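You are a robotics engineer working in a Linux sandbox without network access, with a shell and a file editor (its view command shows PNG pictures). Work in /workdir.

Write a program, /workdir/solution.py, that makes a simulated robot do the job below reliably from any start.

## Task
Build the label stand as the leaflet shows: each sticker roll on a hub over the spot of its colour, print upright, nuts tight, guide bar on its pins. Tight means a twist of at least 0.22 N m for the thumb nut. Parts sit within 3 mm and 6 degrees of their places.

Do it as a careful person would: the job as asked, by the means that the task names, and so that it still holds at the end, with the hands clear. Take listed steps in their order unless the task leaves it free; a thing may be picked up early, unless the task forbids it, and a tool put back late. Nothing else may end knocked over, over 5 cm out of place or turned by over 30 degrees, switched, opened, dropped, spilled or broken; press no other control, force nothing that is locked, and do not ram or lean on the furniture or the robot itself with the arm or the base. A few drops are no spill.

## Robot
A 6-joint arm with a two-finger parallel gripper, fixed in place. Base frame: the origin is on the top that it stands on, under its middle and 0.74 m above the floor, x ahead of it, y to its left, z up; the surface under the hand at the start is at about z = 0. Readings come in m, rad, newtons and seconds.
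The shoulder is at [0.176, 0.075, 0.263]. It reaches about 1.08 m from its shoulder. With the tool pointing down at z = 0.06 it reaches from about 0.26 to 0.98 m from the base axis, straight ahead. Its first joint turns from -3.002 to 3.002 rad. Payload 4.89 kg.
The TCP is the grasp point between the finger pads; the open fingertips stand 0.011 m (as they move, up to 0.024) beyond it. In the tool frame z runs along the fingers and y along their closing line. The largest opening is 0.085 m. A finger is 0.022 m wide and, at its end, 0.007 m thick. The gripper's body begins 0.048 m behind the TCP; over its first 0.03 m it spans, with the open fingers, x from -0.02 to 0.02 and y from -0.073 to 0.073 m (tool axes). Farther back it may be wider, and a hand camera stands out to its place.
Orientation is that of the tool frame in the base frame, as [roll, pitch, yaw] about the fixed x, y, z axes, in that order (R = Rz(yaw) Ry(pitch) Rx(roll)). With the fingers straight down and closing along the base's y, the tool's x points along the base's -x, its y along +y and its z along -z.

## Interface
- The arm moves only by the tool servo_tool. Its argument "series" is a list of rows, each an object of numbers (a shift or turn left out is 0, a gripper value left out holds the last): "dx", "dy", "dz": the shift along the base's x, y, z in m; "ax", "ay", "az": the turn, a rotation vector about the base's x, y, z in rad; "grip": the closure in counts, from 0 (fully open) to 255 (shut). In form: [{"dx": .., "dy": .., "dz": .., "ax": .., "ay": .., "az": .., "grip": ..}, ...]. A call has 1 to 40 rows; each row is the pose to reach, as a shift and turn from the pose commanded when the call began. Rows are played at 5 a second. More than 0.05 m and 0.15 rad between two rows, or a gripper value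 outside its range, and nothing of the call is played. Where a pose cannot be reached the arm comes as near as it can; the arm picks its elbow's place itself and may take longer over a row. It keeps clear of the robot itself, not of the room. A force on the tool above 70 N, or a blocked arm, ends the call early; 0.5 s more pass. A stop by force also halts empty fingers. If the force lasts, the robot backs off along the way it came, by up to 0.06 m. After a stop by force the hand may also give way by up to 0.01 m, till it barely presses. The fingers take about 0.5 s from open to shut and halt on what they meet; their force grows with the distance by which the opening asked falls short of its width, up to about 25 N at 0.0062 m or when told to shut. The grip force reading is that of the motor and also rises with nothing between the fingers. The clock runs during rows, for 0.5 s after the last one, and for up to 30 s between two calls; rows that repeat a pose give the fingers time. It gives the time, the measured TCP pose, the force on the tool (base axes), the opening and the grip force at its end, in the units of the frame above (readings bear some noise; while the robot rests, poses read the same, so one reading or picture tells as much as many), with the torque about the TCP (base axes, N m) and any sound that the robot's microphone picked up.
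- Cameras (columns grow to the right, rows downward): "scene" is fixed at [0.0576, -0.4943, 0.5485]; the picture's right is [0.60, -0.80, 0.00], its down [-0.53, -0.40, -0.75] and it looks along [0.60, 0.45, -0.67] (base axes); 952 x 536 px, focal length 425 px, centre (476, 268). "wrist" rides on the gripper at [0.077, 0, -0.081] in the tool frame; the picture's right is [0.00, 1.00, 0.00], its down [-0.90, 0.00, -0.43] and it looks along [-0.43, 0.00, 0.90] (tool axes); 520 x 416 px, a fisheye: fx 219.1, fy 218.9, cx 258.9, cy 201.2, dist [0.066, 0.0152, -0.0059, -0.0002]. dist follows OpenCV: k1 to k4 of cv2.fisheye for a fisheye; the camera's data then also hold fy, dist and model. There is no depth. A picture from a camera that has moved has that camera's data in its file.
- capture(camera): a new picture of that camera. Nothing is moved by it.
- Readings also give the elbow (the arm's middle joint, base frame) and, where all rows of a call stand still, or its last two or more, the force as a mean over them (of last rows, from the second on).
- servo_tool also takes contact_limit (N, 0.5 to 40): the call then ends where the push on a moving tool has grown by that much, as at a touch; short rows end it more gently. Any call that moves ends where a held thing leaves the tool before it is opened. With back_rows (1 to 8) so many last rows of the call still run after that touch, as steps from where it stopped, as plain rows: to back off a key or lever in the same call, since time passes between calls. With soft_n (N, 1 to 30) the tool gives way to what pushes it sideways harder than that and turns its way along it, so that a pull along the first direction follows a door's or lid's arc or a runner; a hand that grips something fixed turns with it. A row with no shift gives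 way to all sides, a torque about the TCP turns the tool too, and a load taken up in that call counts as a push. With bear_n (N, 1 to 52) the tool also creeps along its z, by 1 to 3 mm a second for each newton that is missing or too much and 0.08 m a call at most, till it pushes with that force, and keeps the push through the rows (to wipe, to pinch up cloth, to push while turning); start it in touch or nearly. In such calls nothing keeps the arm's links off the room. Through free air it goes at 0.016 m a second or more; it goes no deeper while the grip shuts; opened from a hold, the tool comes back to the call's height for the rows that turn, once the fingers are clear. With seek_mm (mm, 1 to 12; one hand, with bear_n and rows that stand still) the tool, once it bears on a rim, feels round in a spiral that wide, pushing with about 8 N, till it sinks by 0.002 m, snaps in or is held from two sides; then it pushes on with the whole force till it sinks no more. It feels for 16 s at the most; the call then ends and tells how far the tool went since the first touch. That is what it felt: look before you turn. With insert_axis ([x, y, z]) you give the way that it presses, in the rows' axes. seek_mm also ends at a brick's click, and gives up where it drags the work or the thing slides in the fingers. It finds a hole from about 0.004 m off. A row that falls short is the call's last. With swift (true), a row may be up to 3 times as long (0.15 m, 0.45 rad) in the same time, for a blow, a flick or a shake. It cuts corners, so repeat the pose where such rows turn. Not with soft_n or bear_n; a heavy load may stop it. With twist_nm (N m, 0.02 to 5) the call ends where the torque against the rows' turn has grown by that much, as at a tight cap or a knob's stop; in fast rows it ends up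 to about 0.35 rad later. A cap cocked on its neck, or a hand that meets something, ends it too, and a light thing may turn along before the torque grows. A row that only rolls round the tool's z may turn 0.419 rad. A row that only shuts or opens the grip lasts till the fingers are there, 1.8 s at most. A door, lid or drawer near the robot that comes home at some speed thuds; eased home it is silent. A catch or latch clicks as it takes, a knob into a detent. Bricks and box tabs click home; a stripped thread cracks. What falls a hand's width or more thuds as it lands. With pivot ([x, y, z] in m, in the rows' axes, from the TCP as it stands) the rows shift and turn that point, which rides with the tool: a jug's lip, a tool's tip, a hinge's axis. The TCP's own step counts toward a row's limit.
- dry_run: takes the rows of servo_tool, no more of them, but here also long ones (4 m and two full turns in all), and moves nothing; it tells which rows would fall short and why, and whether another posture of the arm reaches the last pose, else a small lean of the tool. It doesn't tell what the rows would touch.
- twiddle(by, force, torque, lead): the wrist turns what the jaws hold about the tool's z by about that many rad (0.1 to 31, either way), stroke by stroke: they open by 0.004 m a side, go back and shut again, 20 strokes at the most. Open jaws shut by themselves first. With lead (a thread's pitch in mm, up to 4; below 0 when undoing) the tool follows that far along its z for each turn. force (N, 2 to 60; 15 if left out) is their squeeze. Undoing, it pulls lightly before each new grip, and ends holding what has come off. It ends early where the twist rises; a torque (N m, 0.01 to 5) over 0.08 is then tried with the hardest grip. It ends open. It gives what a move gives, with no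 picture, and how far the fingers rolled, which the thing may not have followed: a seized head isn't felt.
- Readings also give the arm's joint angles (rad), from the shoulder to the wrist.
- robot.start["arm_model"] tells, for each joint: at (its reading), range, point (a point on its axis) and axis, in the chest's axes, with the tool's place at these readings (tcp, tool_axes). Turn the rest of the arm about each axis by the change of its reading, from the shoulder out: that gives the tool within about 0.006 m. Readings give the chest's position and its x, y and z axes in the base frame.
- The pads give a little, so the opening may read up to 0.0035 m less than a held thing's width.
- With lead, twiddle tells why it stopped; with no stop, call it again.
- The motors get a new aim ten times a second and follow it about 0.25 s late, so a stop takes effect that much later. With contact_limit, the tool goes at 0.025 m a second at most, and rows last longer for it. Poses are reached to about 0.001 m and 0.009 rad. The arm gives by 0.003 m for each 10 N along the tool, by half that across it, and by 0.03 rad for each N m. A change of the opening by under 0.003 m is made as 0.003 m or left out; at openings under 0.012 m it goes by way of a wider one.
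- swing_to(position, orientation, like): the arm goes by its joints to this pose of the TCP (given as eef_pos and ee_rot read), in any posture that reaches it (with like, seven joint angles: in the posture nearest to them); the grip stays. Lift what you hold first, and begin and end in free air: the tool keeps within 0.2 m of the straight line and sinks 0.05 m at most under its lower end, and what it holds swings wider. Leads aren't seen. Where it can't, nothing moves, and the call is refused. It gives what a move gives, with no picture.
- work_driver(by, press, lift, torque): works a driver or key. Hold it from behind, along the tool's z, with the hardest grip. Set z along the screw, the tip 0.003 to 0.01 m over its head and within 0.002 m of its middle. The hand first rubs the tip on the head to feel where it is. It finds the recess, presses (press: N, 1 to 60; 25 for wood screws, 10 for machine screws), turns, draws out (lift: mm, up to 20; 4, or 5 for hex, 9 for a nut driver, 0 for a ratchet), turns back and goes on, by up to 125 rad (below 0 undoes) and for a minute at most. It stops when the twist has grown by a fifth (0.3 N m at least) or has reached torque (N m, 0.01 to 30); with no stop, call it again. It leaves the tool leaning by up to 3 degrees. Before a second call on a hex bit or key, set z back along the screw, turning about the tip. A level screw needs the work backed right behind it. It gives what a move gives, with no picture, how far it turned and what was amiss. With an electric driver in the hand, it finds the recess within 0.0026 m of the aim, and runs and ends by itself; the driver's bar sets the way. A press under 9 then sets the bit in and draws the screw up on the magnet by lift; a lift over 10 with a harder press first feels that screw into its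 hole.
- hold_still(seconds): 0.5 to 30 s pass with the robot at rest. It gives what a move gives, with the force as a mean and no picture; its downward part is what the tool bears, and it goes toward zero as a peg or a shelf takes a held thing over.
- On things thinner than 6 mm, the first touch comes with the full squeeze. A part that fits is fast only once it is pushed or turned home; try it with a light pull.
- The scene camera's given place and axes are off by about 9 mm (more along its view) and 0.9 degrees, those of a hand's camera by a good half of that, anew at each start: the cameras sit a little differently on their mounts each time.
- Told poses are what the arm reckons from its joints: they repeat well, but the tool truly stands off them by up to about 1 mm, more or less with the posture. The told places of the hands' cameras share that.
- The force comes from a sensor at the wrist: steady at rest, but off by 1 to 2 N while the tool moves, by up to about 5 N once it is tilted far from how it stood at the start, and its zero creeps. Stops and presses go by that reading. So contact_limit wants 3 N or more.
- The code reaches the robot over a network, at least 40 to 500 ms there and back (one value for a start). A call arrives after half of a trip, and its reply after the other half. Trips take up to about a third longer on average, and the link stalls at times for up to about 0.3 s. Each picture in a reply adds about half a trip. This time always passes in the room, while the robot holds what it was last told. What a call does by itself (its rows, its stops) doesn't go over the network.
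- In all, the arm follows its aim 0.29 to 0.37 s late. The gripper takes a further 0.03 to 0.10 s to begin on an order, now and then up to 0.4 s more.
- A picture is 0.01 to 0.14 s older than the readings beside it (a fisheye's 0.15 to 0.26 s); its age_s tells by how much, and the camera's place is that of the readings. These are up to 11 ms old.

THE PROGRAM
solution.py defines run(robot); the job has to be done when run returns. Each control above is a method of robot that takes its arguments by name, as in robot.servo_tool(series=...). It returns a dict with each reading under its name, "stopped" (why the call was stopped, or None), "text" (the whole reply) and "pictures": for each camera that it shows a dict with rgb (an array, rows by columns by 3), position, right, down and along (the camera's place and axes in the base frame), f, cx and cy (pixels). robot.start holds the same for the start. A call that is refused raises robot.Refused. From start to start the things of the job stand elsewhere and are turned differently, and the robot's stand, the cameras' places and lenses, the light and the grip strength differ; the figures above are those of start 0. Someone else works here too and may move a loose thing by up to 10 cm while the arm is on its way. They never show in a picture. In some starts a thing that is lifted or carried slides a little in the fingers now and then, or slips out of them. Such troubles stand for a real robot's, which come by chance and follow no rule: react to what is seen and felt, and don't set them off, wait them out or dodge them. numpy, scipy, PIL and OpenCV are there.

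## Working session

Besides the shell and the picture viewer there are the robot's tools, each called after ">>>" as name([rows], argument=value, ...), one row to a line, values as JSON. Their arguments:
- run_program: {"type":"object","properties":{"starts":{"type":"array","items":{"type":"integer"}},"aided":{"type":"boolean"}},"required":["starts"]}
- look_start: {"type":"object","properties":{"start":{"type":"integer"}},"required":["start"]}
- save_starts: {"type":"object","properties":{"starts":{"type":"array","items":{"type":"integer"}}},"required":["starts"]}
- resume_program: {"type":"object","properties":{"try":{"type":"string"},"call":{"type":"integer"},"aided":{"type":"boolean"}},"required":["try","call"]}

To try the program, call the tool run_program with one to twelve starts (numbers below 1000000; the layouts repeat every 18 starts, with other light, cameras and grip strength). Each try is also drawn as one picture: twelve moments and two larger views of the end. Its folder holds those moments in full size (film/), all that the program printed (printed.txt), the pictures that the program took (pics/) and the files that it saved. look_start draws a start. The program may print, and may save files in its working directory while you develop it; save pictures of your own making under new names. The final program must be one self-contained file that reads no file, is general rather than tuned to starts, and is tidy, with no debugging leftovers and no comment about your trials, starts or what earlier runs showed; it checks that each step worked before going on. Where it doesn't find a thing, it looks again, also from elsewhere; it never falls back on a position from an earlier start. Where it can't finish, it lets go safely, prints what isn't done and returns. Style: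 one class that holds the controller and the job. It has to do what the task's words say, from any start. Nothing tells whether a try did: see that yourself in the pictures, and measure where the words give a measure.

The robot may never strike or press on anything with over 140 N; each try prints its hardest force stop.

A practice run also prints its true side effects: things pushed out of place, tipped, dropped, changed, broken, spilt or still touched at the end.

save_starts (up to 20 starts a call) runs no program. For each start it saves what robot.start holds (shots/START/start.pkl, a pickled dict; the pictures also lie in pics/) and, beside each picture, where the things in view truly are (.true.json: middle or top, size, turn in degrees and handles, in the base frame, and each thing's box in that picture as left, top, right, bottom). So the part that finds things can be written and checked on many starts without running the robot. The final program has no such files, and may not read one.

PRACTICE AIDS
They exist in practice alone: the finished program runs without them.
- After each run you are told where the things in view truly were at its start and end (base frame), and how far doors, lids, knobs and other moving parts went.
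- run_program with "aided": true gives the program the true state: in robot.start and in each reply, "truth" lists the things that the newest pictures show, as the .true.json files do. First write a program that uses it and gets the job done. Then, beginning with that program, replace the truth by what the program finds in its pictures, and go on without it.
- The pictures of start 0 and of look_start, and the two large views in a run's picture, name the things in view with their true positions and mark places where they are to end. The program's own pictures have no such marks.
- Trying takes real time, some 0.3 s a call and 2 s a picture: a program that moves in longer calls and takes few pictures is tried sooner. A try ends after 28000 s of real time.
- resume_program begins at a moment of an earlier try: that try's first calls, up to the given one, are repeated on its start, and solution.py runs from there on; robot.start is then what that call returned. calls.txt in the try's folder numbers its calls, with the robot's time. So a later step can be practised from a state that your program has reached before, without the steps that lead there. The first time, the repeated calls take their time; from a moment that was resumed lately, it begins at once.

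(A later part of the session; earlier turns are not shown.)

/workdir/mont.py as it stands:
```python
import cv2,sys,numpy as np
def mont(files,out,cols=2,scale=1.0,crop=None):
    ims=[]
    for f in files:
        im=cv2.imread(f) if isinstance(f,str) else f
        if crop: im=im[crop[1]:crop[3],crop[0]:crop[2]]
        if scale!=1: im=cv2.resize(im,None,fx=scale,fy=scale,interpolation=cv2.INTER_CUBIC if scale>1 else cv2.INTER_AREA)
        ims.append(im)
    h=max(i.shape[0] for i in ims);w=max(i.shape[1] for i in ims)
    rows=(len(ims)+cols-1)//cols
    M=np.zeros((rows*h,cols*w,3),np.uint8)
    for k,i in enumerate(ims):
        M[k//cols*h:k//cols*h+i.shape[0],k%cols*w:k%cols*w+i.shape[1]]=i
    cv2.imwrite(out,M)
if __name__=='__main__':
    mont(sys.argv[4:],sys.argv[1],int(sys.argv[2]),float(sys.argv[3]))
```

```bash
cd /workdir && cat dev/trace.py dev/drop.py build.sh dev/edit.py; ls runs
```

```text
# ======================= development harness (not part of the final program)
import pickle as _pk, traceback as _tb, functools as _ft
np.set_printoptions(suppress=True, linewidth=200)
_LOG=[];_PICS=[]
_NAMES={'hub':'roll hub','roll':'sticker roll','nut':'thumb nut','guide bar':'guide bar'}
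def _log(*a): _LOG.append(' '.join(map(str,a)))
class _Proxy:
    def __init__(s,r): s._r=r; s.start=r.start; s.Refused=r.Refused; s.n=0; s.job=None; s.truth=None
    def __getattr__(s,name):
        f=getattr(s._r,name)
        def call(**kw):
            r=f(**kw); s.n+=1
            if name=='capture':
                s.truth=r.get('truth'); _log(f'  #{s.n} capture pic{len(_PICS)}')
                j=s.job;p=dict(r['pictures'][kw['camera']]);p.update(n=s.n,truth=s.truth,reading={k:j.reading[k] for k in('eef_pos','ee_rot','opening')},mount=j.mount,place=j.place,known=[(p.kind.name,p.origin,p.axes,p.colour,k<len(j.loose)) for k,p in enumerate(j.loose+(j.on_stand() if j.fitted else []))],held=j.held and (j.held.kind.name,j.held.origin,j.held.axes,j.held.colour));_PICS.append(p)
            else:
                ex={k:v for k,v in r.items() if k not in ('text','clock','eef_pos','ee_rot','ft_force','torque','opening','grasp_force','elbow','chest position','chest axes','truth','pictures',"joints allow a turn about the tool's z of",'joint angles','mean force','stopped') and not k.startswith('stopped')}
                _log(f'  #{s.n} t{r["clock"]}',name[:5],{k:v for k,v in kw.items() if k!='series'} or '',(np.array(r['eef_pos'])*1000).round(1),np.degrees(tool_angles(Rotation.from_euler('xyz',r['ee_rot']).as_matrix())).round(1),'F',r['ft_force'],'op',r['opening'],(r['stopped'] or '')[:70],ex or '')
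            return r
        return call
def _desc(p): return f'{p.kind.name} {p.colour or ""} o{(p.origin*1000).round(1)} z{p.axes[:,2].round(3)} s{p.support:.2f}'
def _fmt(a):
    if isinstance(a,SimpleNamespace): return _desc(a) if hasattr(a,'kind') else getattr(a,'name','')
    if isinstance(a,np.ndarray): return str(np.degrees(tool_angles(a)).round(1)) if a.shape==(3,3) else str(a.round(4))
    if isinstance(a,(list,tuple)): return '['+', '.join(map(_fmt,a))+']'
    return str(a)
def _wrap(name,after=None):
    f=getattr(LabelStandBuilder,name,None)
    if f is None: return
    def g(self,*a,**k):
        if not after: _log('>',name,*map(_fmt,a))
        try: r=f(self,*a,**k)
        except RuntimeError as e: _log('!!',name,e); raise
        if after: _log('=',name,_fmt(r),after(self))
        return r
    setattr(LabelStandBuilder,name,g)
def _held(j):
    p=j.in_hand();c=p.origin+p.axes[:,2]*p.kind.height/2
    T=[t for t in (j.robot.truth or []) if t['name']==_NAMES[p.kind.name]]
    t=min(T,key=lambda t:np.linalg.norm(t['centre']-c)) if T else None
    return _desc(j.held)+f' tilt{np.degrees(np.arccos(min(1,p.axes[2,2]))):.1f}'+(f' TRUE d{((c-t["centre"])*1000).round(1)} tilt{t["tilt"]}' if t else '')
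for _n in ('fit','fetch','grip','carry_over','line_up','slide_on','tighten','press_bar_home','survey','set_down','retrieve','hover_over','tip_bar_over','look_from_three_sides'): _wrap(_n)
_wrap('measure_held',_held);_wrap('follow_stand',lambda j:f'{(j.place[:3]*1000).round(2)} {np.degrees(j.place[3]):.2f}');_wrap('height_on_stand',lambda j:'')
_wrap('search',lambda j:' TRUE '+str([(t['name'][-4:],t['centre'],t['tilt']) for t in j.robot.truth or [] if t['name'] in _NAMES.values() and np.linalg.norm((t['centre']-j.left_at)[:2])<.15 and (t['tilt']>2 or t['centre'][2] not in (.036,.037,.068))]))
_wrap('take_stock',lambda j:'\n    '+'\n    '.join(map(_desc,j.loose)))
def run(robot):
    px=_Proxy(robot);job=px.job=LabelStandBuilder(px)
    try: job.build()
    except Exception: print(_tb.format_exc()[-600:])
    finally:
        open('log.txt','w').write('\n'.join(_LOG)+'\n')
        _pk.dump(dict(pics=_PICS,open_view=job.open_view,clutter=job.clutter,grid=job.grid),open('data.pkl','wb'))

# ======================= development only: lets parts fall near the stand, to exercise the recovery
_rng=np.random.default_rng()
_line_up=LabelStandBuilder.line_up;_done=set()
def _dropping(self,seat):
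    k=self.held.kind;key=(k.name,round(seat[0],3))
    if key not in _done and (k is BAR or _rng.random()<0.7):
        _done.add(key);a=_rng.uniform(0,2*np.pi);d=_rng.uniform(0.012,0.07)*np.array([np.cos(a),np.sin(a),0])
        if k is BAR: d=turn(UP*self.place[3])@[_rng.uniform(-.03,.03),_rng.uniform(-.11,0.02),0]
        self.move(self.aim+d);_log('DROP',k.name,d.round(3));self.let_go(0.02);self.robot.hold_still(seconds=1.0)
        raise RuntimeError('test drop')
    _done.add(key)
    return _line_up(self,seat)
LabelStandBuilder.line_up=_dropping
_print=print
def print(*a):
    if 'test drop' not in str(a): _print(*a)
#!/bin/bash
# build.sh [extra dev files]: concatenates src/*.py (+ extras) into solution.py
cd /workdir; cat src/*.py "$@" > solution.py; python3 -m py_compile solution.py && echo built
def sub(f,a,b):
    s=open('/workdir/'+f).read(); assert s.count(a)==1,(f,s.count(a),a); open('/workdir/'+f,'w').write(s.replace(a,b))
def between(f,a,b,new):
    s=open('/workdir/'+f).read(); i=s.index(a); j=s.index(b,i+1) if b else len(s); open('/workdir/'+f,'w').write(s[:i]+new+s[j:])
002_start0
003_start0
004_start0
006_start0
006_start7
006_start8
007_start10
007_start11
007_start12
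007_start13
007_start16
007_start19
007_start2
007_start21
007_start24
007_start33
007_start35
007_start4
008_start0
008_start7
009_start0
009_start1
009_start2
009_start3
009_start4
009_start5
009_start6
009_start7
010_start0
010_start1
010_start2
010_start3
010_start4
010_start5
011_start6
011_start7
011_start8
011_start9
```

```bash
cd /workdir && sed -n 272,296p src/z_job.py; cat src/d_parts.py
```

```text
    def take_stock(self, views):
        self.loose = []
        for view, kind in product(views, (HUB, ROLL, NUT, BAR)):
            self.note_loose(view, kind, view.position, 0.8 * view.position[2])
        self.clutter = clutter_heights(views, self.grid, self.place, self.known_heights() > 0)

    def survey(self, wide=False):
        self.set_fingers(FULL_OPENING)
        views = self.look_around(wide)
        if not any(self.follow_stand(view) for view in reversed(views)):
            raise RuntimeError("the stand is not to be seen")
        self.take_stock(views)

    def search(self, kind, colour):
        """Finds a part that has got out of place, and the views that show it; looks first where it was left."""
        def unknown(views, middle):
            for part in find_fallen(views, kind, colour, middle, self.place[2]):
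                if not any(np.linalg.norm(middle_of(part) - middle_of(other)) < 0.012
                           for other in self.loose + self.on_stand() if other.kind is kind):
                    return part
            return None

        for site in [self.left_at, *self.sites(False), *self.sites(True)]:
            views = self.look_from_three_sides(site)
            for offset in sorted(product((0.0, -0.1, 0.1), repeat=2), key=np.linalg.norm):
# ---------------------------------------------------------------- finding the parts

def new_part(kind, origin, axes=np.eye(3), colour=None):
    return SimpleNamespace(kind=kind, origin=np.array(origin, float), axes=axes, colour=colour, support=0.0, seen=0.0)


def on_part(points, part):
    return np.asarray(points) @ part.axes.T + part.origin


def middle_of(part):
    return on_part(UP * part.kind.height / 2, part)


def as_stack(part):
    """The part's bulk as a stack of cylinders, with the frame that it stands in."""
    if part.kind is BAR:
        return SimpleNamespace(origin=middle_of(part), axes=part.axes[:, [1, 2, 0]],
                               stack=[(0.011, -BAR_HALF_LENGTH, BAR_HALF_LENGTH)])
    return SimpleNamespace(origin=part.origin, axes=part.axes, stack=part.kind.stack)


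def lowest(part):
    bulk = as_stack(part)
    return bulk.origin[2] + min(z * bulk.axes[2, 2] - min(radius, part.kind.radius) * np.hypot(*bulk.axes[:2, 2])
                                for radius, *ends in bulk.stack for z in ends)


def hidden_by_stack(points, eye, stack, margin=-0.0002):
    along = unit(eye - points)[:, None] * np.arange(0.001, 0.2, 0.0015)[:, None] + points[:, None]
    radius = np.hypot(along[..., 0], along[..., 1])
    return np.any([((radius < r + margin) & (along[..., 2] > low - margin) & (along[..., 2] < high + margin)).any(1)
                   for r, low, high in stack], axis=0)


def in_sight(points, eye, parts):
    """Which of the points none of the parts hides."""
    seen = np.ones(len(points), bool)
    for bulk in map(as_stack, parts):
        seen &= ~hidden_by_stack((points - bulk.origin) @ bulk.axes, (eye - bulk.origin) @ bulk.axes, bulk.stack, 0.003)
    return seen


def bar_outline(part):
    """The edges of the bar's upper face."""
    quarter = round(np.arctan2(-part.axes[2, 1], part.axes[2, 2]) / (np.pi / 2))
    pieces = [rectangle(BAR_HALF_LENGTH, -BAR.radius, BAR.radius, BAR.radius, (36, 6))]
    if quarter % 2 == 0:
        pieces += [circle(BAR.bore, BAR.radius, x, 20) for x in (-PIN_X, PIN_X)]
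    return np.concatenate(pieces) @ turn([quarter * np.pi / 2, 0.0, 0.0]).T + UP * BAR.radius


def round_outline(kind, eye):
    """The rims and flanks of a round part that show from the eye."""
    below, above = eye[2] < 0, eye[2] > kind.height
    pieces = [circle(kind.bore, z, count=24) for z, shows in ((0.0, below), (kind.height, above)) if shows]
    for radius, low, high in kind.stack:
        if high - low < 0.01:
            pieces.append(circle(radius, high if kind is HUB and not below else low))
            continue
        margin = LABEL_MARGIN * (kind is ROLL)
        pieces.append(circle(radius, high - margin * (not above)))
        if kind is not HUB:
            pieces.append(circle(radius, low + margin * (not below)))
        distance = np.hypot(*eye[:2])
        if distance > 2 * radius:
            for side in (-1, 1):
                angle = np.arctan2(eye[1], eye[0]) + side * np.arccos(radius / distance)
                x, y = radius * np.cos(angle), radius * np.sin(angle)
                pieces.append(line([x, y, low], [x, y, high], round(330 * (high - low))))
    outline = np.concatenate(pieces)
    return outline[~hidden_by_stack(outline[:, 0], eye, kind.stack)]


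def part_outline(part, view):
    """The part's edges that this view can see, in the part's own frame."""
    if part.kind is BAR:
        return bar_outline(part)
    return round_outline(part.kind, (view.position - part.origin) @ part.axes)


def fit_part(views, part, spread, spans, frame=np.eye(3)):
    """The part moved onto its edges; spread limits its shifts along the frame's axes and its turns about them."""
    outlines = [part_outline(part, view) for view in views]
    shown = [in_sight(on_part(outline[:, 0], part), view.position, view.blockers)
             for view, outline in zip(views, outlines)]
    pairs = [(view, outline[mask]) for view, outline, mask in zip(views, outlines, shown) if mask.sum() > 8]
    if not pairs:
        return new_part(part.kind, part.origin, part.axes, part.colour)
    top = UP * part.kind.height

    def moved(numbers):
        axes = turn(frame @ numbers[3:]) @ part.axes
        return new_part(part.kind, part.origin + frame @ numbers[:3] + (part.axes - axes) @ top, axes, part.colour)

    def model(numbers):
        trial = moved(numbers)
        return [(view, on_part(outline, trial)) for view, outline in pairs]

    numbers = fit_outlines(model, np.zeros(6), spread, spans)
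    fitted = moved(numbers)
    support, seen = np.array([edge_support(view, outline) for view, outline in model(numbers)]).T
    counts = seen * [len(outline) for _, outline in pairs]
    fitted.support, fitted.seen = support @ counts / max(counts.sum(), 1), counts.sum() / sum(map(len, outlines))
    return fitted


def ring_colours(view, part, radius, z, x=0.0):
    return sample(view.rgb, project(view, on_part(circle(radius, z, x)[:, 0], part)))


def dark_bores(view, middle, reach, z, cell=0.001):
    """Points at height z where a small dark hole lies in a face that is lighter all round."""
    grid = level_grid([middle[0], middle[1], z], reach, cell)
    rgb, shown = from_above(view, grid)
    grey = cv2.GaussianBlur(rgb.mean(2), (0, 0), 0.0012 / cell)
    radius = np.hypot(*np.mgrid[-9:10, -9:10]) * cell
    darkest_around = cv2.erode(grey, (np.abs(radius - 0.007) < 0.0005).astype(np.uint8))
    score = (darkest_around - grey) / (darkest_around + 20) * shown
    return [grid[at] for at in peaks(score, 0.1, 0.01 / cell, 40)]


def guess_parts(view, kind, middle, reach, floor):
    """Places where an upright part of this kind may stand on a level floor."""
    top = floor + kind.height
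    if kind is HUB:
        return [new_part(HUB, point - UP * HUB.height) for point in dark_bores(view, middle, reach, top)]
    if kind is BAR:
        return [new_part(BAR, (a + b) / 2 - UP * BAR.height, turn(UP * np.arctan2(b[1] - a[1], b[0] - a[0])))
                for a, b in combinations(dark_bores(view, middle, reach + PIN_X, top), 2)
                if abs(np.linalg.norm(a - b) - 2 * PIN_X) < 0.006]
    cell = 0.002
    grid = level_grid([middle[0], middle[1], top if kind is ROLL else (floor + top) / 2], reach, cell)
    rgb, shown = from_above(view, grid)
    if kind is NUT:
        grey = rgb.max(2)
        scores = {None: 1.1 - ring_mean(grey, 0.0, 0.018, cell) / (ring_mean(grey, 0.022, 0.028, cell) + 1)}
    else:
        masks = {colour: coloured(rgb, colour) for colour in HUES}
        grey = rgb.max(2)
        hole = np.clip(1.3 - ring_mean(grey, 0.0, 0.011, cell) / (ring_mean(grey, 0.015, 0.025, cell) + 1), 0, 1)
        scores = {colour: ring_mean(mask, 0.015, 0.026, cell) * hole for colour, mask in masks.items()}
    return [new_part(kind, [*grid[at][:2], floor], colour=colour)
            for colour, score in scores.items() for at in peaks(score * shown, 0.45, 0.03 / cell, 14)]


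def looks_right(view, part):
    """Whether the part's faces have the shades of its kind."""
    kind = part.kind
    if kind is BAR:
        return all(np.median(ring_colours(view, part, 0.002, kind.height, x))
                   < 0.85 * np.median(ring_colours(view, part, 0.007, kind.height, x)) for x in (-PIN_X, PIN_X))
    if kind is ROLL:
        face = ring_colours(view, part, 0.020, kind.height)
        return coloured(face, part.colour).mean() > 0.75
    around = np.median(ring_colours(view, part, kind.radius + 0.015, 0.0).max(1))
    if kind is NUT:
        face = np.concatenate([ring_colours(view, part, radius, kind.height) for radius in (0.008, 0.014)]).max(1)
        return np.percentile(face, 95) < 0.7 * around and np.ptp(np.percentile(face, [5, 95])) < 0.25 * around
    face = np.concatenate([ring_colours(view, part, 0.0085, kind.height), ring_colours(view, part, 0.022, 0.004)])
    return np.percentile(face.min(1), 10) > 0.5 * around and np.median(np.ptp(face, axis=1) / (face.max(1) + 1)) < 0.25


def find_parts(view, kind, middle, reach, floor):
    """The upright parts of a kind that the view shows around a point, the clearest first."""
    spread = [0.005, 0.005, 0.0, 0.0, 0.0, 0.03 if kind is BAR else 0.0]
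    fitted = [fit_part([view], guess, spread, (4, 2, 1.5))
              for guess in guess_parts(view, kind, middle, reach, floor) if looks_right(view, guess)]
    return sorted((part for part in fitted if part.seen > 0.6 and part.support > 0.55 and looks_right(view, part)),
                  key=lambda part: -part.support)


def find_held(view, part, tool):
    """The held part near where it was: between the pads it can slide down, and turn about their closing line."""
    free = [0.003, 0.0003, 0.003, 0.003, 0.1, 0.01 * (part.kind is BAR)]

    def refitted(drop, angle, spans=(8, 5, 3)):
        axes = turn(tool[:, 1] * angle) @ part.axes
        origin = part.origin + (part.axes - axes)[:, 2] * part.kind.height - UP * drop
        rough = fit_part([view], new_part(part.kind, origin, axes, part.colour), free, spans, tool)
        return fit_part([view], rough, free, (2, 1.5), tool)

    fits = [refitted(0.0, 0.0, ())]
    if part.kind is not BAR and fits[0].support > 0.5:
        rim = circle(part.kind.stack[-1][0], part.kind.height)[:, 0]
        shift = np.linalg.norm(project(view, on_part(rim, fits[0])) - project(view, on_part(rim, part)), axis=1)
        if shift.mean() < 1.5:
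            return part
    for angles in ((0.0,), (-0.25, 0.25), (-0.55, 0.55, -0.85, 0.85)):
        fits += [refitted(*change) for change in product(np.arange(0.0, 0.8 * part.kind.height, 0.005), angles)]
        best = max(fits, key=lambda fit: fit.support - 0.3 * np.linalg.norm(fit.axes[:, 2] - part.axes[:, 2]))
        if best.support > 0.65:
            break
    return best if best.support > 0.5 else None


def unobstructed(views):
    """The wrist picture's pixels that the open hand doesn't cover: the hand is dark in every view."""
    greys = [cv2.GaussianBlur(view.rgb.max(2), (0, 0), 1.0) for view in views]
    hand = (np.max([grey / np.percentile(grey, 80) for grey in greys], axis=0) < 0.55).astype(np.uint8)
    hand = cv2.morphologyEx(hand, cv2.MORPH_CLOSE, np.ones((9, 9), np.uint8))
    return 1.0 - cv2.dilate(hand, np.ones((5, 5), np.uint8)).astype(np.float32)
```

```bash
cd /workdir && grep -n "DROP" runs/011_start6/log.txt; awk '/DROP/{c++} c>=1' runs/011_start6/log.txt | grep -v "capture" | grep -v "^  #" | cut -c1-260 | head -50; cat dev/lib.py dev/v1.py
```

```text
55:DROP hub [0.001 0.024 0.   ]
DROP hub [0.001 0.024 0.   ]
!! fit test drop
> fit hub 0
= follow_stand True [ 530.25 -284.27   -0.06] -0.03
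= height_on_stand None 
> retrieve hub None
> look_from_three_sides [ 0.4442 -0.2602  0.1463]
= search [hub  o[ 445.3 -262.3   41.2] z[ 0.079  0.888 -0.452] s0.77, [, , ]]  TRUE [(' hub', [0.446, -0.243, 0.033], 112), (' nut', [0.447, -0.153, 0.009], 0)]
> hover_over hub  o[ 445.3 -262.3   41.2] z[ 0.079  0.888 -0.452] s0.77
> grip hub  o[ 444.8 -263.8   41.7] z[ 0.074  0.916 -0.395] s0.70
> look_from_three_sides [ 0.4471 -0.2419  0.0308]
= search [hub  o[ 444.4 -264.7   41. ] z[ 0.078  0.93  -0.359] s0.77, [, , ]]  TRUE [(' hub', [0.446, -0.243, 0.033], 112), (' nut', [0.447, -0.153, 0.009], 0)]
> hover_over hub  o[ 444.4 -264.7   41. ] z[ 0.078  0.93  -0.359] s0.77
> grip hub  o[ 444.6 -264.2   41.1] z[ 0.073  0.919 -0.387] s0.73
> look_from_three_sides [ 0.4462 -0.2433  0.0327]
= search [hub  o[ 444.8 -264.1   40.9] z[ 0.071  0.929 -0.362] s0.72, [, , ]]  TRUE [(' hub', [0.446, -0.243, 0.033], 112), (' nut', [0.447, -0.153, 0.009], 0)]
> hover_over hub  o[ 444.8 -264.1   40.9] z[ 0.071  0.929 -0.362] s0.72
> grip hub  o[ 444.8 -263.9   41.3] z[ 0.066  0.922 -0.381] s0.70
> look_from_three_sides [ 0.4464 -0.2427  0.0326]
= search [hub  o[ 444.9 -264.1   40.8] z[ 0.066  0.936 -0.346] s0.73, [, , ]]  TRUE [(' hub', [0.446, -0.242, 0.032], 112), (' nut', [0.447, -0.153, 0.009], 0)]
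> hover_over hub  o[ 444.9 -264.1   40.8] z[ 0.066  0.936 -0.346] s0.73
> grip hub  o[ 444.9 -263.8   40.6] z[ 0.067  0.929 -0.364] s0.70
> look_from_three_sides [ 0.4464 -0.2426  0.0329]
= search [hub  o[ 444.8 -264.4   40.3] z[ 0.06   0.937 -0.344] s0.80, [, , ]]  TRUE [(' hub', [0.446, -0.242, 0.032], 112), (' nut', [0.447, -0.153, 0.009], 0)]
> hover_over hub  o[ 444.8 -264.4   40.3] z[ 0.06   0.937 -0.344] s0.80
> grip hub  o[ 444.9 -263.9   39.9] z[ 0.067  0.927 -0.369] s0.75
> look_from_three_sides [ 0.4462 -0.2428  0.0324]
= search [hub  o[ 444.7 -264.6   41.4] z[ 0.062  0.938 -0.34 ] s0.78, [, , ]]  TRUE [(' hub', [0.446, -0.242, 0.032], 112), (' nut', [0.447, -0.153, 0.009], 0)]
> hover_over hub  o[ 444.7 -264.6   41.4] z[ 0.062  0.938 -0.34 ] s0.78
> grip hub  o[ 444.7 -264.4   42.2] z[ 0.06   0.941 -0.333] s0.70
!! retrieve the hub could not be stood up
!! fit the hub could not be stood up
> fit hub 0
= follow_stand True [ 530.27 -284.22   -0.06] 0.01
= height_on_stand None 
> retrieve hub None
> look_from_three_sides [ 0.4462 -0.243   0.0336]
= search [hub  o[ 444.6 -264.1   40.9] z[ 0.072  0.933 -0.352] s0.77, [, , ]]  TRUE [(' hub', [0.446, -0.242, 0.032], 112), (' nut', [0.447, -0.153, 0.009], 0)]
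> hover_over hub  o[ 444.6 -264.1   40.9] z[ 0.072  0.933 -0.352] s0.77
> grip hub  o[ 444.7 -263.6   40.6] z[ 0.066  0.924 -0.377] s0.69
> look_from_three_sides [ 0.4462 -0.2426  0.0328]
= search [hub  o[ 444.4 -263.9   40.3] z[ 0.075  0.935 -0.347] s0.75, [, , ]]  TRUE [(' hub', [0.446, -0.242, 0.032], 112), (' nut', [0.447, -0.153, 0.009], 0)]
> hover_over hub  o[ 444.4 -263.9   40.3] z[ 0.075  0.935 -0.347] s0.75
> grip hub  o[ 444.7 -263.7   40.5] z[ 0.061  0.927 -0.371] s0.74
> look_from_three_sides [ 0.4461 -0.2424  0.0323]
= search [hub  o[ 444.8 -264.    40.1] z[ 0.066  0.935 -0.348] s0.77, [, , ]]  TRUE [(' hub', [0.446, -0.242, 0.032], 112), (' nut', [0.447, -0.153, 0.009], 0)]
> hover_over hub  o[ 444.8 -264.    40.1] z[ 0.066  0.935 -0.348] s0.77
> grip hub  o[ 444.9 -263.9   40.1] z[ 0.062  0.932 -0.357] s0.74
> look_from_three_sides [ 0.4463 -0.2425  0.0321]
= search [hub  o[ 444.9 -263.8   40.6] z[ 0.061  0.932 -0.357] s0.74, [, , ]]  TRUE [(' hub', [0.446, -0.242, 0.032], 112), (' nut', [0.447, -0.153, 0.009], 0)]
import glob,os,pickle,json,sys,time
sys.path.insert(0,'/workdir')
from mont import mont
for f in sorted(glob.glob('/workdir/src/[a-y]_*.py')): exec(compile(open(f).read(),f,'exec'))
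NAMES={'hub':'roll hub','roll':'sticker roll','nut':'thumb nut','bar':'guide bar','guide bar':'guide bar'}
def load(d):
    D=pickle.load(open(d+'/data.pkl','rb'));V=[remounted(make_view(p),D['mount']) for p in D['pics']]
    clear=unobstructed(V[:10])
    T={}
    for v,p in zip(V,D['pics']):
        v.clear=clear;v.tag=p['tag']
        for t in p['truth'] or []: T[t['name'],tuple(t['centre'])]=t
    return D,V,list(T.values())
np.set_printoptions(suppress=True,linewidth=200,precision=4)
def load_run(d):
    D=pickle.load(open('/workdir/runs/'+d+'/data.pkl','rb'));V=[]
    for p in D['pics']:
        v=remounted(make_view(p),p['mount'] if np.any(p['mount']) else D['pics'][-1]['mount']);v.p=p
        if v.fisheye is not None: v.clear=D['open_view'].copy()
        v.tcp=np.array(p['reading']['eef_pos']);v.tool=Rotation.from_euler('xyz',p['reading']['ee_rot']).as_matrix();v.opening=opening=p['reading']['opening']
        if opening < 0.08 and v.fisheye is not None:
            half, tip = opening / 2 + 0.001, fingertip_reach(opening) + 0.001
            for side in (-1, 1):
                corners = np.array([(x, side * y, z) for x in (-0.012, 0.012) for y, z in (
                    (half, tip), (half + 0.008, tip), (half + 0.03, -0.02), (0.075, -0.06), (0.016, -0.07))])
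                pixels = project(v, corners @ v.tool.T + v.tcp).astype(np.int32)
                cv2.fillConvexPoly(v.clear, cv2.convexHull(pixels), 0.0)
        V.append(v)
    return D,V
def overlay(v,parts,centre=None,half=60,zoom=5,gain=1.0,outlines=()):
    c=project(v,parts[0].origin+parts[0].axes[:,2]*parts[0].kind.height/2) if centre is None else np.array(centre)
    x0,y0=int(c[0])-half,int(c[1])-half
    im=np.pad(np.clip(255*(v.rgb/255)**(1/gain),0,255),((300,300),(300,300),(0,0)))[y0+300:y0+300+2*half,x0+300:x0+300+2*half].astype(np.uint8)
    im=cv2.resize(im[...,::-1].copy(),None,fx=zoom,fy=zoom,interpolation=cv2.INTER_CUBIC)
    O=[part_outline(p,v)[:,0]@p.axes.T+p.origin for p in parts]+list(outlines)
    for o,col in zip(O,[(0,255,0),(0,0,255),(255,255,0),(255,0,255)]*5):
        px=project(v,o);ok=sample(v.clear,px)>0.99
        for q,k in zip(px,ok): cv2.circle(im,tuple(np.round((q-[x0,y0]+0.5)*zoom-0.5).astype(int).tolist()),1,col if k else (128,128,128),-1)
    return im
import re
KINDS={'hub':HUB,'roll':ROLL,'nut':NUT,'guide bar':BAR}
def grips(d):
    """(kind, index of the picture taken at the grip)"""
    D,V=load_run(d);R=[]
    for i in range(1,len(V)):
        if V[i].p['held'] and not V[i-1].p['held']: R.append((KINDS[V[i].p['held'][0]],i-1))
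    return V,R
def held_part(v,src=None):
    n,o,a,c=(src or v).p['held'];return new_part(KINDS[n],v.tcp+v.tool@o,v.tool@a,c)
import sys,pickle,cv2,numpy as np
sys.path.insert(0,'/workdir')
from mont import mont
d=pickle.load(open(f'runs/{sys.argv[1]}/data.pkl','rb'))
ims=[cv2.cvtColor(np.asarray(d['pics'][int(i)]['rgb']),cv2.COLOR_RGB2BGR) for i in sys.argv[2:]]
mont(ims,'view/a.png',min(3,len(ims)) if len(ims)!=4 else 2,1.0 if len(ims)>4 else 1.4)
```

```bash
cd /workdir && sed -n 55,110p runs/011_start6/log.txt | cut -c1-220; python3 dev/v1.py 011_start6 17 18 19 20 21 22
```

```text
DROP hub [0.001 0.024 0.   ]
  #38 t80.1 servo  [ 444.2 -260.3  146.3] [-7.7 -0.2 -0. ] F [-0.3, -0.1, -0.2] op 0.043  
  #39 t81.8 hold_ {'seconds': 1.0} [ 444.2 -260.3  146.3] [-7.7 -0.2 -0. ] F [-0.1, -0.4, 0.0] op 0.043  
!! fit test drop
  #40 t83.5 servo  [ 444.2 -260.3  146.3] [-7.7 -0.2 -0. ] F [0.0, -0.2, -0.2] op 0.0851  
> fit hub 0
  #41 t85.2 servo  [ 444.7 -284.7  146.2] [-7.7 -0.2 -0. ] F [-0.2, 1.3, 0.0] op 0.0851  
  #42 t86.7 servo  [ 444.4 -284.7  134.6] [-7.7 -0.2 -0. ] F [0.3, 0.1, 0.2] op 0.0851  
  #43 t88.0 servo  [ 444.4 -284.7  134.7] [-7.7 -0.2 -0. ] F [0.4, 0.1, 0.0] op 0.0851  
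  #44 capture pic14
= follow_stand True [ 530.25 -284.27   -0.06] -0.03
= height_on_stand None 
> retrieve hub None
> look_from_three_sides [ 0.4442 -0.2602  0.1463]
  #45 t90.7 servo  [ 444.6 -284.6  309.9] [-7.7 -0.2 -0. ] F [0.1, 0.6, -0.9] op 0.0851  
  #46 t92.8 servo  [ 350.  -197.3  309.1] [-34.   -0.1   0.1] F [0.4, 0.2, -0.1] op 0.0851  
  #47 capture pic15
  #48 t95.8 servo  [ 610.7 -204.3  310. ] [-33.9   0.    0.1] F [-0.3, 0.1, -0.4] op 0.0851  
  #49 capture pic16
  #50 t99.0 servo  [ 453.  -437.4  309.7] [-33.9   0.    0.1] F [0.3, 0.6, -0.1] op 0.0851  
  #51 capture pic17
= search [hub  o[ 445.3 -262.3   41.2] z[ 0.079  0.888 -0.452] s0.77, [, , ]]  TRUE [(' hub', [0.446, -0.243, 0.033], 112), (' nut', [0.447, -0.153, 0.009], 0)]
> hover_over hub  o[ 445.3 -262.3   41.2] z[ 0.079  0.888 -0.452] s0.77
  #52 t111.2 servo  [ 448.3 -229.2  309.7] [-95.2 -34.4   0. ] F [-0.1, -1.0, 1.5] op 0.0851  
  #53 t113.5 servo  [ 448.1 -229.3  134.5] [-95.2 -34.4   0. ] F [-0.1, -0.5, 2.0] op 0.0851  
  #54 capture pic18
> grip hub  o[ 444.8 -263.8   41.7] z[ 0.074  0.916 -0.395] s0.70
  #55 t115.7 servo  [ 448.1 -229.3  134.6] [-95.2 -34.4   0. ] F [-0.3, -0.7, 2.1] op 0.0371  
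  #56 t117.2 servo  [ 448.1 -229.3  134.6] [-95.2 -34.4   0. ] F [-0.2, -0.6, 1.9] op 0.0371  
  #57 t121.0 servo {'contact_limit': 5.0} [ 447.6 -229.5   81.4] [-95.2 -34.4   0. ] F [-0.2, -1.1, 2.0] op 0.0371  
  #58 capture pic19
  #59 t122.8 servo  [ 447.5 -229.4   81.4] [-95.2 -34.4   0. ] F [-0.1, -0.9, 1.9] op 0.0371  
  #60 t124.8 servo {'contact_limit': 5.0} [ 447.8 -229.2   65. ] [-95.1 -34.4  -0.2] F [0.5, -0.9, 2.8] op 0.0371 stopped in row 7: the force on the tool changed by as much as was aske 
  #61 t126.7 servo  [ 447.  -229.2  135.2] [-95.2 -34.4  -0. ] F [0.0, -0.9, 0.9] op 0.0371  
  #62 t128.4 servo  [ 447.  -229.2  135. ] [-95.2 -34.4  -0. ] F [0.0, -1.0, 0.7] op 0.0847  
> look_from_three_sides [ 0.4471 -0.2419  0.0308]
  #63 t130.7 servo  [ 447.5 -229.5  309.5] [-95.1 -34.4  -0. ] F [0.3, -0.8, 0.7] op 0.0847  
  #64 t134.6 servo  [ 349.8 -182.5  310.5] [-32.2  -0.1   0.3] F [0.6, -0.1, -0.1] op 0.0847  
  #65 capture pic20
  #66 t137.6 servo  [ 611.1 -180.1  309.8] [-32.2   0.    0.3] F [0.1, 0.3, 0.2] op 0.0847  
  #67 capture pic21
  #68 t140.8 servo  [ 462.  -417.6  309.7] [-32.2  -0.1   0.3] F [0.6, 0.8, 0.0] op 0.0847  
  #69 capture pic22
= search [hub  o[ 444.4 -264.7   41. ] z[ 0.078  0.93  -0.359] s0.77, [, , ]]  TRUE [(' hub', [0.446, -0.243, 0.033], 112), (' nut', [0.447, -0.153, 0.009], 0)]
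> hover_over hub  o[ 444.4 -264.7   41. ] z[ 0.078  0.93  -0.359] s0.77
  #70 t152.4 servo  [ 447.3 -230.3  310.1] [-94.9 -34.5   0.2] F [-0.1, -1.4, 1.2] op 0.0847  
  #71 t154.7 servo  [ 446.6 -230.4  135.2] [-94.8 -34.5   0.2] F [-0.7, -0.5, 1.9] op 0.0847  
  #72 capture pic23
> grip hub  o[ 444.6 -264.2   41.1] z[ 0.073  0.919 -0.387] s0.73
  #73 t156.9 servo  [ 446.6 -230.3  135.2] [-94.8 -34.5   0.2] F [-0.3, -0.6, 1.7] op 0.0374  
  #74 t158.5 servo  [ 446.9 -229.2  135.1] [-94.9 -34.5   0.2] F [-0.4, -1.1, 1.4] op 0.0374  
  #75 t162.2 servo {'contact_limit': 5.0} [ 447.2 -229.2   81.6] [-94.8 -34.5   0.2] F [-0.2, -1.2, 1.8] op 0.0374  
  #76 capture pic24
  #77 t164.1 servo  [ 447.2 -229.2   81.4] [-94.8 -34.5   0.2] F [0.0, -1.0, 1.9] op 0.0374  
  #78 t166.2 servo {'contact_limit': 5.0} [ 448.  -229.2   65.2] [-94.8 -34.5   0.2] F [1.3, -1.2, 3.3] op 0.0371 stopped in row 7: the force on the tool changed by as much as was aske 
  #79 t168.1 servo  [ 446.3 -229.5  135. ] [-94.8 -34.5   0.2] F [-0.1, -1.0, 0.5] op 0.0374  
```

View /workdir/view/a.png

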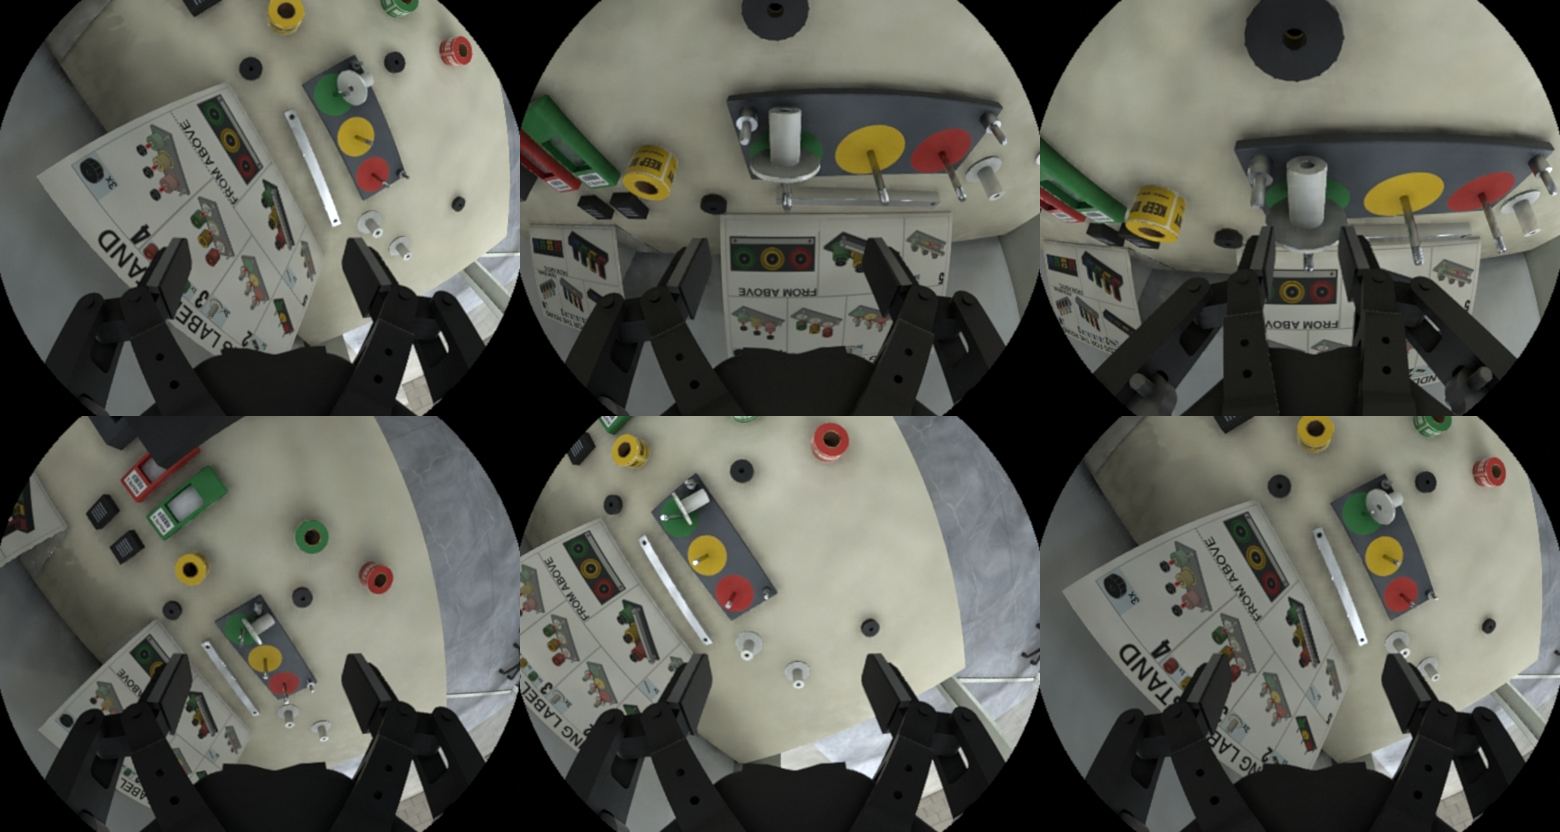

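```bash
cd /workdir && n=$(grep -n "DROP" runs/011_start9/log.txt | tail -1 | cut -d: -f1); sed -n "$n,+60p" runs/011_start9/log.txt | cut -c1-200 | tail -45; grep -n "def tool_axes" -A12 src/b_geom.py
```

```text
  #234 t468.4 servo  [ 662.4 -205.7  309.9] [-31.7  -0.1   0.2] F [1.4, -0.6, -1.0] op 0.0847  
  #235 capture pic68
  #236 t471.4 servo  [ 515.7 -444.5  310. ] [-31.7  -0.2   0.2] F [0.9, -0.8, -0.7] op 0.0847  
  #237 capture pic69
> look_from_three_sides [ 0.4912 -0.1465  0.026 ]
  #238 t482.7 servo  [ 383.  -110.8  309.7] [-19.   -0.2   0.1] F [0.7, -0.8, -0.8] op 0.0847  
  #239 capture pic70
  #240 t485.5 servo  [636.3 -48.4 309.3] [-19.   -0.1   0.1] F [0.1, -0.9, -0.9] op 0.0847  
  #241 capture pic71
  #242 t488.5 servo  [ 546.4 -314.   309.6] [-19.   -0.1   0.1] F [0.9, 0.1, -0.9] op 0.0847  
  #243 capture pic72
= search [roll green o[ 511.  -147.8   26.2] z[-0.997  0.074 -0.004] s0.66, [, , ]]  TRUE [('roll', [0.491, -0.147, 0.027], 90)]
> hover_over roll green o[ 511.  -147.8   26.2] z[-0.997  0.074 -0.004] s0.66
  #244 t495.4 servo  [ 483.2 -145.2  309.6] [ -4.6 -17.3   0.1] F [1.1, -0.7, -0.3] op 0.0847  
  #245 t497.6 servo  [ 482.9 -145.7  134.7] [ -4.6 -17.2   0.1] F [0.2, -0.6, -0.5] op 0.0847  
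  #246 capture pic73
> grip roll green o[ 511.1 -148.3   26.2] z[-0.997  0.08   0.002] s0.68
  #247 t499.3 servo  [ 482.9 -145.7  134.7] [ -4.6 -17.2   0.1] F [0.2, -0.5, -0.6] op 0.0681  
  #248 t500.7 servo  [ 482.9 -145.7  134.7] [ -4.6 -17.2   0.1] F [0.2, -0.6, -0.5] op 0.0681  
  #249 t504.7 servo {'contact_limit': 5.0} [ 483.  -145.7   71.9] [ -4.6 -17.2   0.1] F [0.3, -0.7, 0.2] op 0.0681  
  #250 capture pic74
  #251 t506.4 servo  [ 483.  -145.7   72. ] [ -4.6 -17.2   0.1] F [0.1, -1.0, 0.1] op 0.0681  
  #252 t508.1 servo {'contact_limit': 5.0} [ 483.3 -146.1   59. ] [ -4.6 -17.2   0.2] F [0.9, -0.9, 0.8] op 0.0681 stopped in row 5: the force on the tool changed by as much as was aske 
  #253 t510.1 servo  [ 483.  -146.1  134.9] [ -4.6 -17.2   0.1] F [1.5, -0.7, -1.2] op 0.0681  
  #254 t511.5 servo  [ 483.  -146.2  134.8] [ -4.6 -17.2   0.1] F [1.5, -0.7, -1.3] op 0.0847  
> look_from_three_sides [ 0.491  -0.1463  0.0262]
  #255 t513.7 servo  [ 483.1 -146.5  310.1] [ -4.6 -17.2   0.1] F [0.7, -1.0, -1.0] op 0.0847  
  #256 t515.7 servo  [ 383.4 -110.5  310.3] [-18.2  -0.2  -0. ] F [1.0, -1.0, -0.6] op 0.0847  
  #257 capture pic75
  #258 t518.5 servo  [636.7 -48.1 310. ] [-18.2  -0.2  -0. ] F [0.0, -0.6, -1.5] op 0.0847  
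  #259 capture pic76
  #260 t521.5 servo  [ 546.6 -313.5  309.9] [-18.7  -0.2   0. ] F [0.8, -0.2, -0.9] op 0.0847  
  #261 capture pic77
= search [roll green o[ 510.9 -147.7   25.6] z[-0.997  0.073 -0.   ] s0.63, [, , ]]  TRUE [('roll', [0.498, -0.094, 0.02], 0), ('roll', [0.491, -0.147, 0.027], 90), (' nut', [0.593, -0.144, 0.009], 0)
> hover_over roll green o[ 510.9 -147.7   25.6] z[-0.997  0.073 -0.   ] s0.63
  #262 t528.8 servo  [ 483.  -145.3  309.9] [ -3.9 -17.4  -0.1] F [0.8, -0.9, -0.8] op 0.0847  
  #263 t531.0 servo  [ 483.2 -145.7  134.9] [ -3.9 -17.4  -0.1] F [0.6, -0.3, -0.3] op 0.0847  
  #264 capture pic78
> grip roll green o[ 511.2 -148.    26.1] z[-0.996  0.084  0.003] s0.65
  #265 t532.7 servo  [ 483.1 -145.6  134.9] [ -3.9 -17.4  -0.1] F [0.7, -0.4, -0.4] op 0.0681  
  #266 t534.1 servo  [ 483.2 -145.6  134.9] [ -3.9 -17.4  -0.1] F [0.6, -0.4, -0.4] op 0.0681  
  #267 t538.1 servo {'contact_limit': 5.0} [ 483.4 -145.7   71.4] [ -3.9 -17.4  -0.1] F [0.4, -0.2, -1.1] op 0.0681  
  #268 capture pic79
  #269 t539.7 servo  [ 483.4 -145.7   71.4] [ -3.9 -17.4  -0.1] F [0.2, -0.1, -1.0] op 0.0681  
  #270 t541.5 servo {'contact_limit': 5.0} [ 483.4 -145.9   59.2] [ -3.9 -17.4   0.1] F [0.0, -0.5, 0.9] op 0.0681 stopped in row 6: the force on the tool changed by as much as was aske 
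19:def tool_axes(yaw, tilt=0.0, lean=0.0):
20-    """The tool's axes; a positive tilt swings the camera up over the fingers."""
21-    return Rotation.from_euler("ZYX", [yaw, tilt, lean]).as_matrix() @ TOOL_DOWN
22-
23-
24-def tool_angles(axes):
25-    return Rotation.from_matrix(axes @ TOOL_DOWN).as_euler("ZYX")
26-
27-
28-def placed(points, place):
29-    return np.asarray(points, float) @ turn(UP * place[3]).T + place[:3]
30-
31-
```

```bash
cd /workdir && n=$(grep -n "DROP" runs/011_start7/log.txt | tail -1 | cut -d: -f1); sed -n "$n,+42p" runs/011_start7/log.txt | cut -c1-200 | tail -24
```

```text
  #466 t1098.7 servo  [ 677.6 -375.5  310.1] [-20.2   0.    0.1] F [0.8, 0.5, -0.8] op 0.0852  
  #467 capture pic126
> look_from_three_sides [ 0.3309 -0.0809  0.0003]
  #468 t1125.9 servo  [232.3 -56.5 310.2] [-16.8  -0.2   0.1] F [0.5, -0.5, -0.7] op 0.0852  {'out of reach, approached as far as the arm can': "row 16 (row 16: the arm would meet the robot's body; sh
!! look_from_three_sides the arm fell short of a pose
!! search the arm fell short of a pose
!! retrieve the arm fell short of a pose
!! fit the arm fell short of a pose
  #469 t1127.0 servo  [232.5 -56.6 310.1] [-16.7  -0.1   0. ] F [0.5, -0.4, -0.9] op 0.0852  
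> fit nut 2
  #470 t1130.4 servo  [ 614.9 -234.2  310. ] [33.2  0.2 -0.1] F [0.1, 0.6, -1.4] op 0.0852  
  #471 t1132.5 servo  [ 614.7 -234.2  134.7] [33.1  0.1 -0.1] F [0.6, -0.2, 0.0] op 0.0852  
  #472 t1133.6 servo  [ 614.6 -234.1  134.8] [33.1  0.1 -0.1] F [0.6, -0.3, 0.0] op 0.0852  
  #473 capture pic127
= follow_stand True [ 529.52 -232.82    0.29] -0.60
= height_on_stand None 
> retrieve nut None
> look_from_three_sides [ 0.6259 -0.2064  0.1179]
  #474 t1135.9 servo  [ 614.4 -233.6  309.9] [33.1  0.1 -0.1] F [0.2, -0.1, -1.3] op 0.0852  
  #475 t1138.4 servo  [ 519.5 -169.   309.7] [-20.2   0.2  -0.2] F [1.1, -0.4, -0.7] op 0.0852  
  #476 capture pic128
  #477 t1141.0 servo  [ 774.1 -112.4  309.8] [-20.1   0.2  -0.2] F [-0.2, -0.6, -1.2] op 0.0852  
  #478 capture pic129
  #479 t1143.6 servo  [ 678.1 -376.   310.3] [-20.1   0.2   0. ] F [0.9, 0.2, -0.6] op 0.0852  
```

```bash
cd /workdir && ./build.sh dev/trace.py
```

```text
built
```

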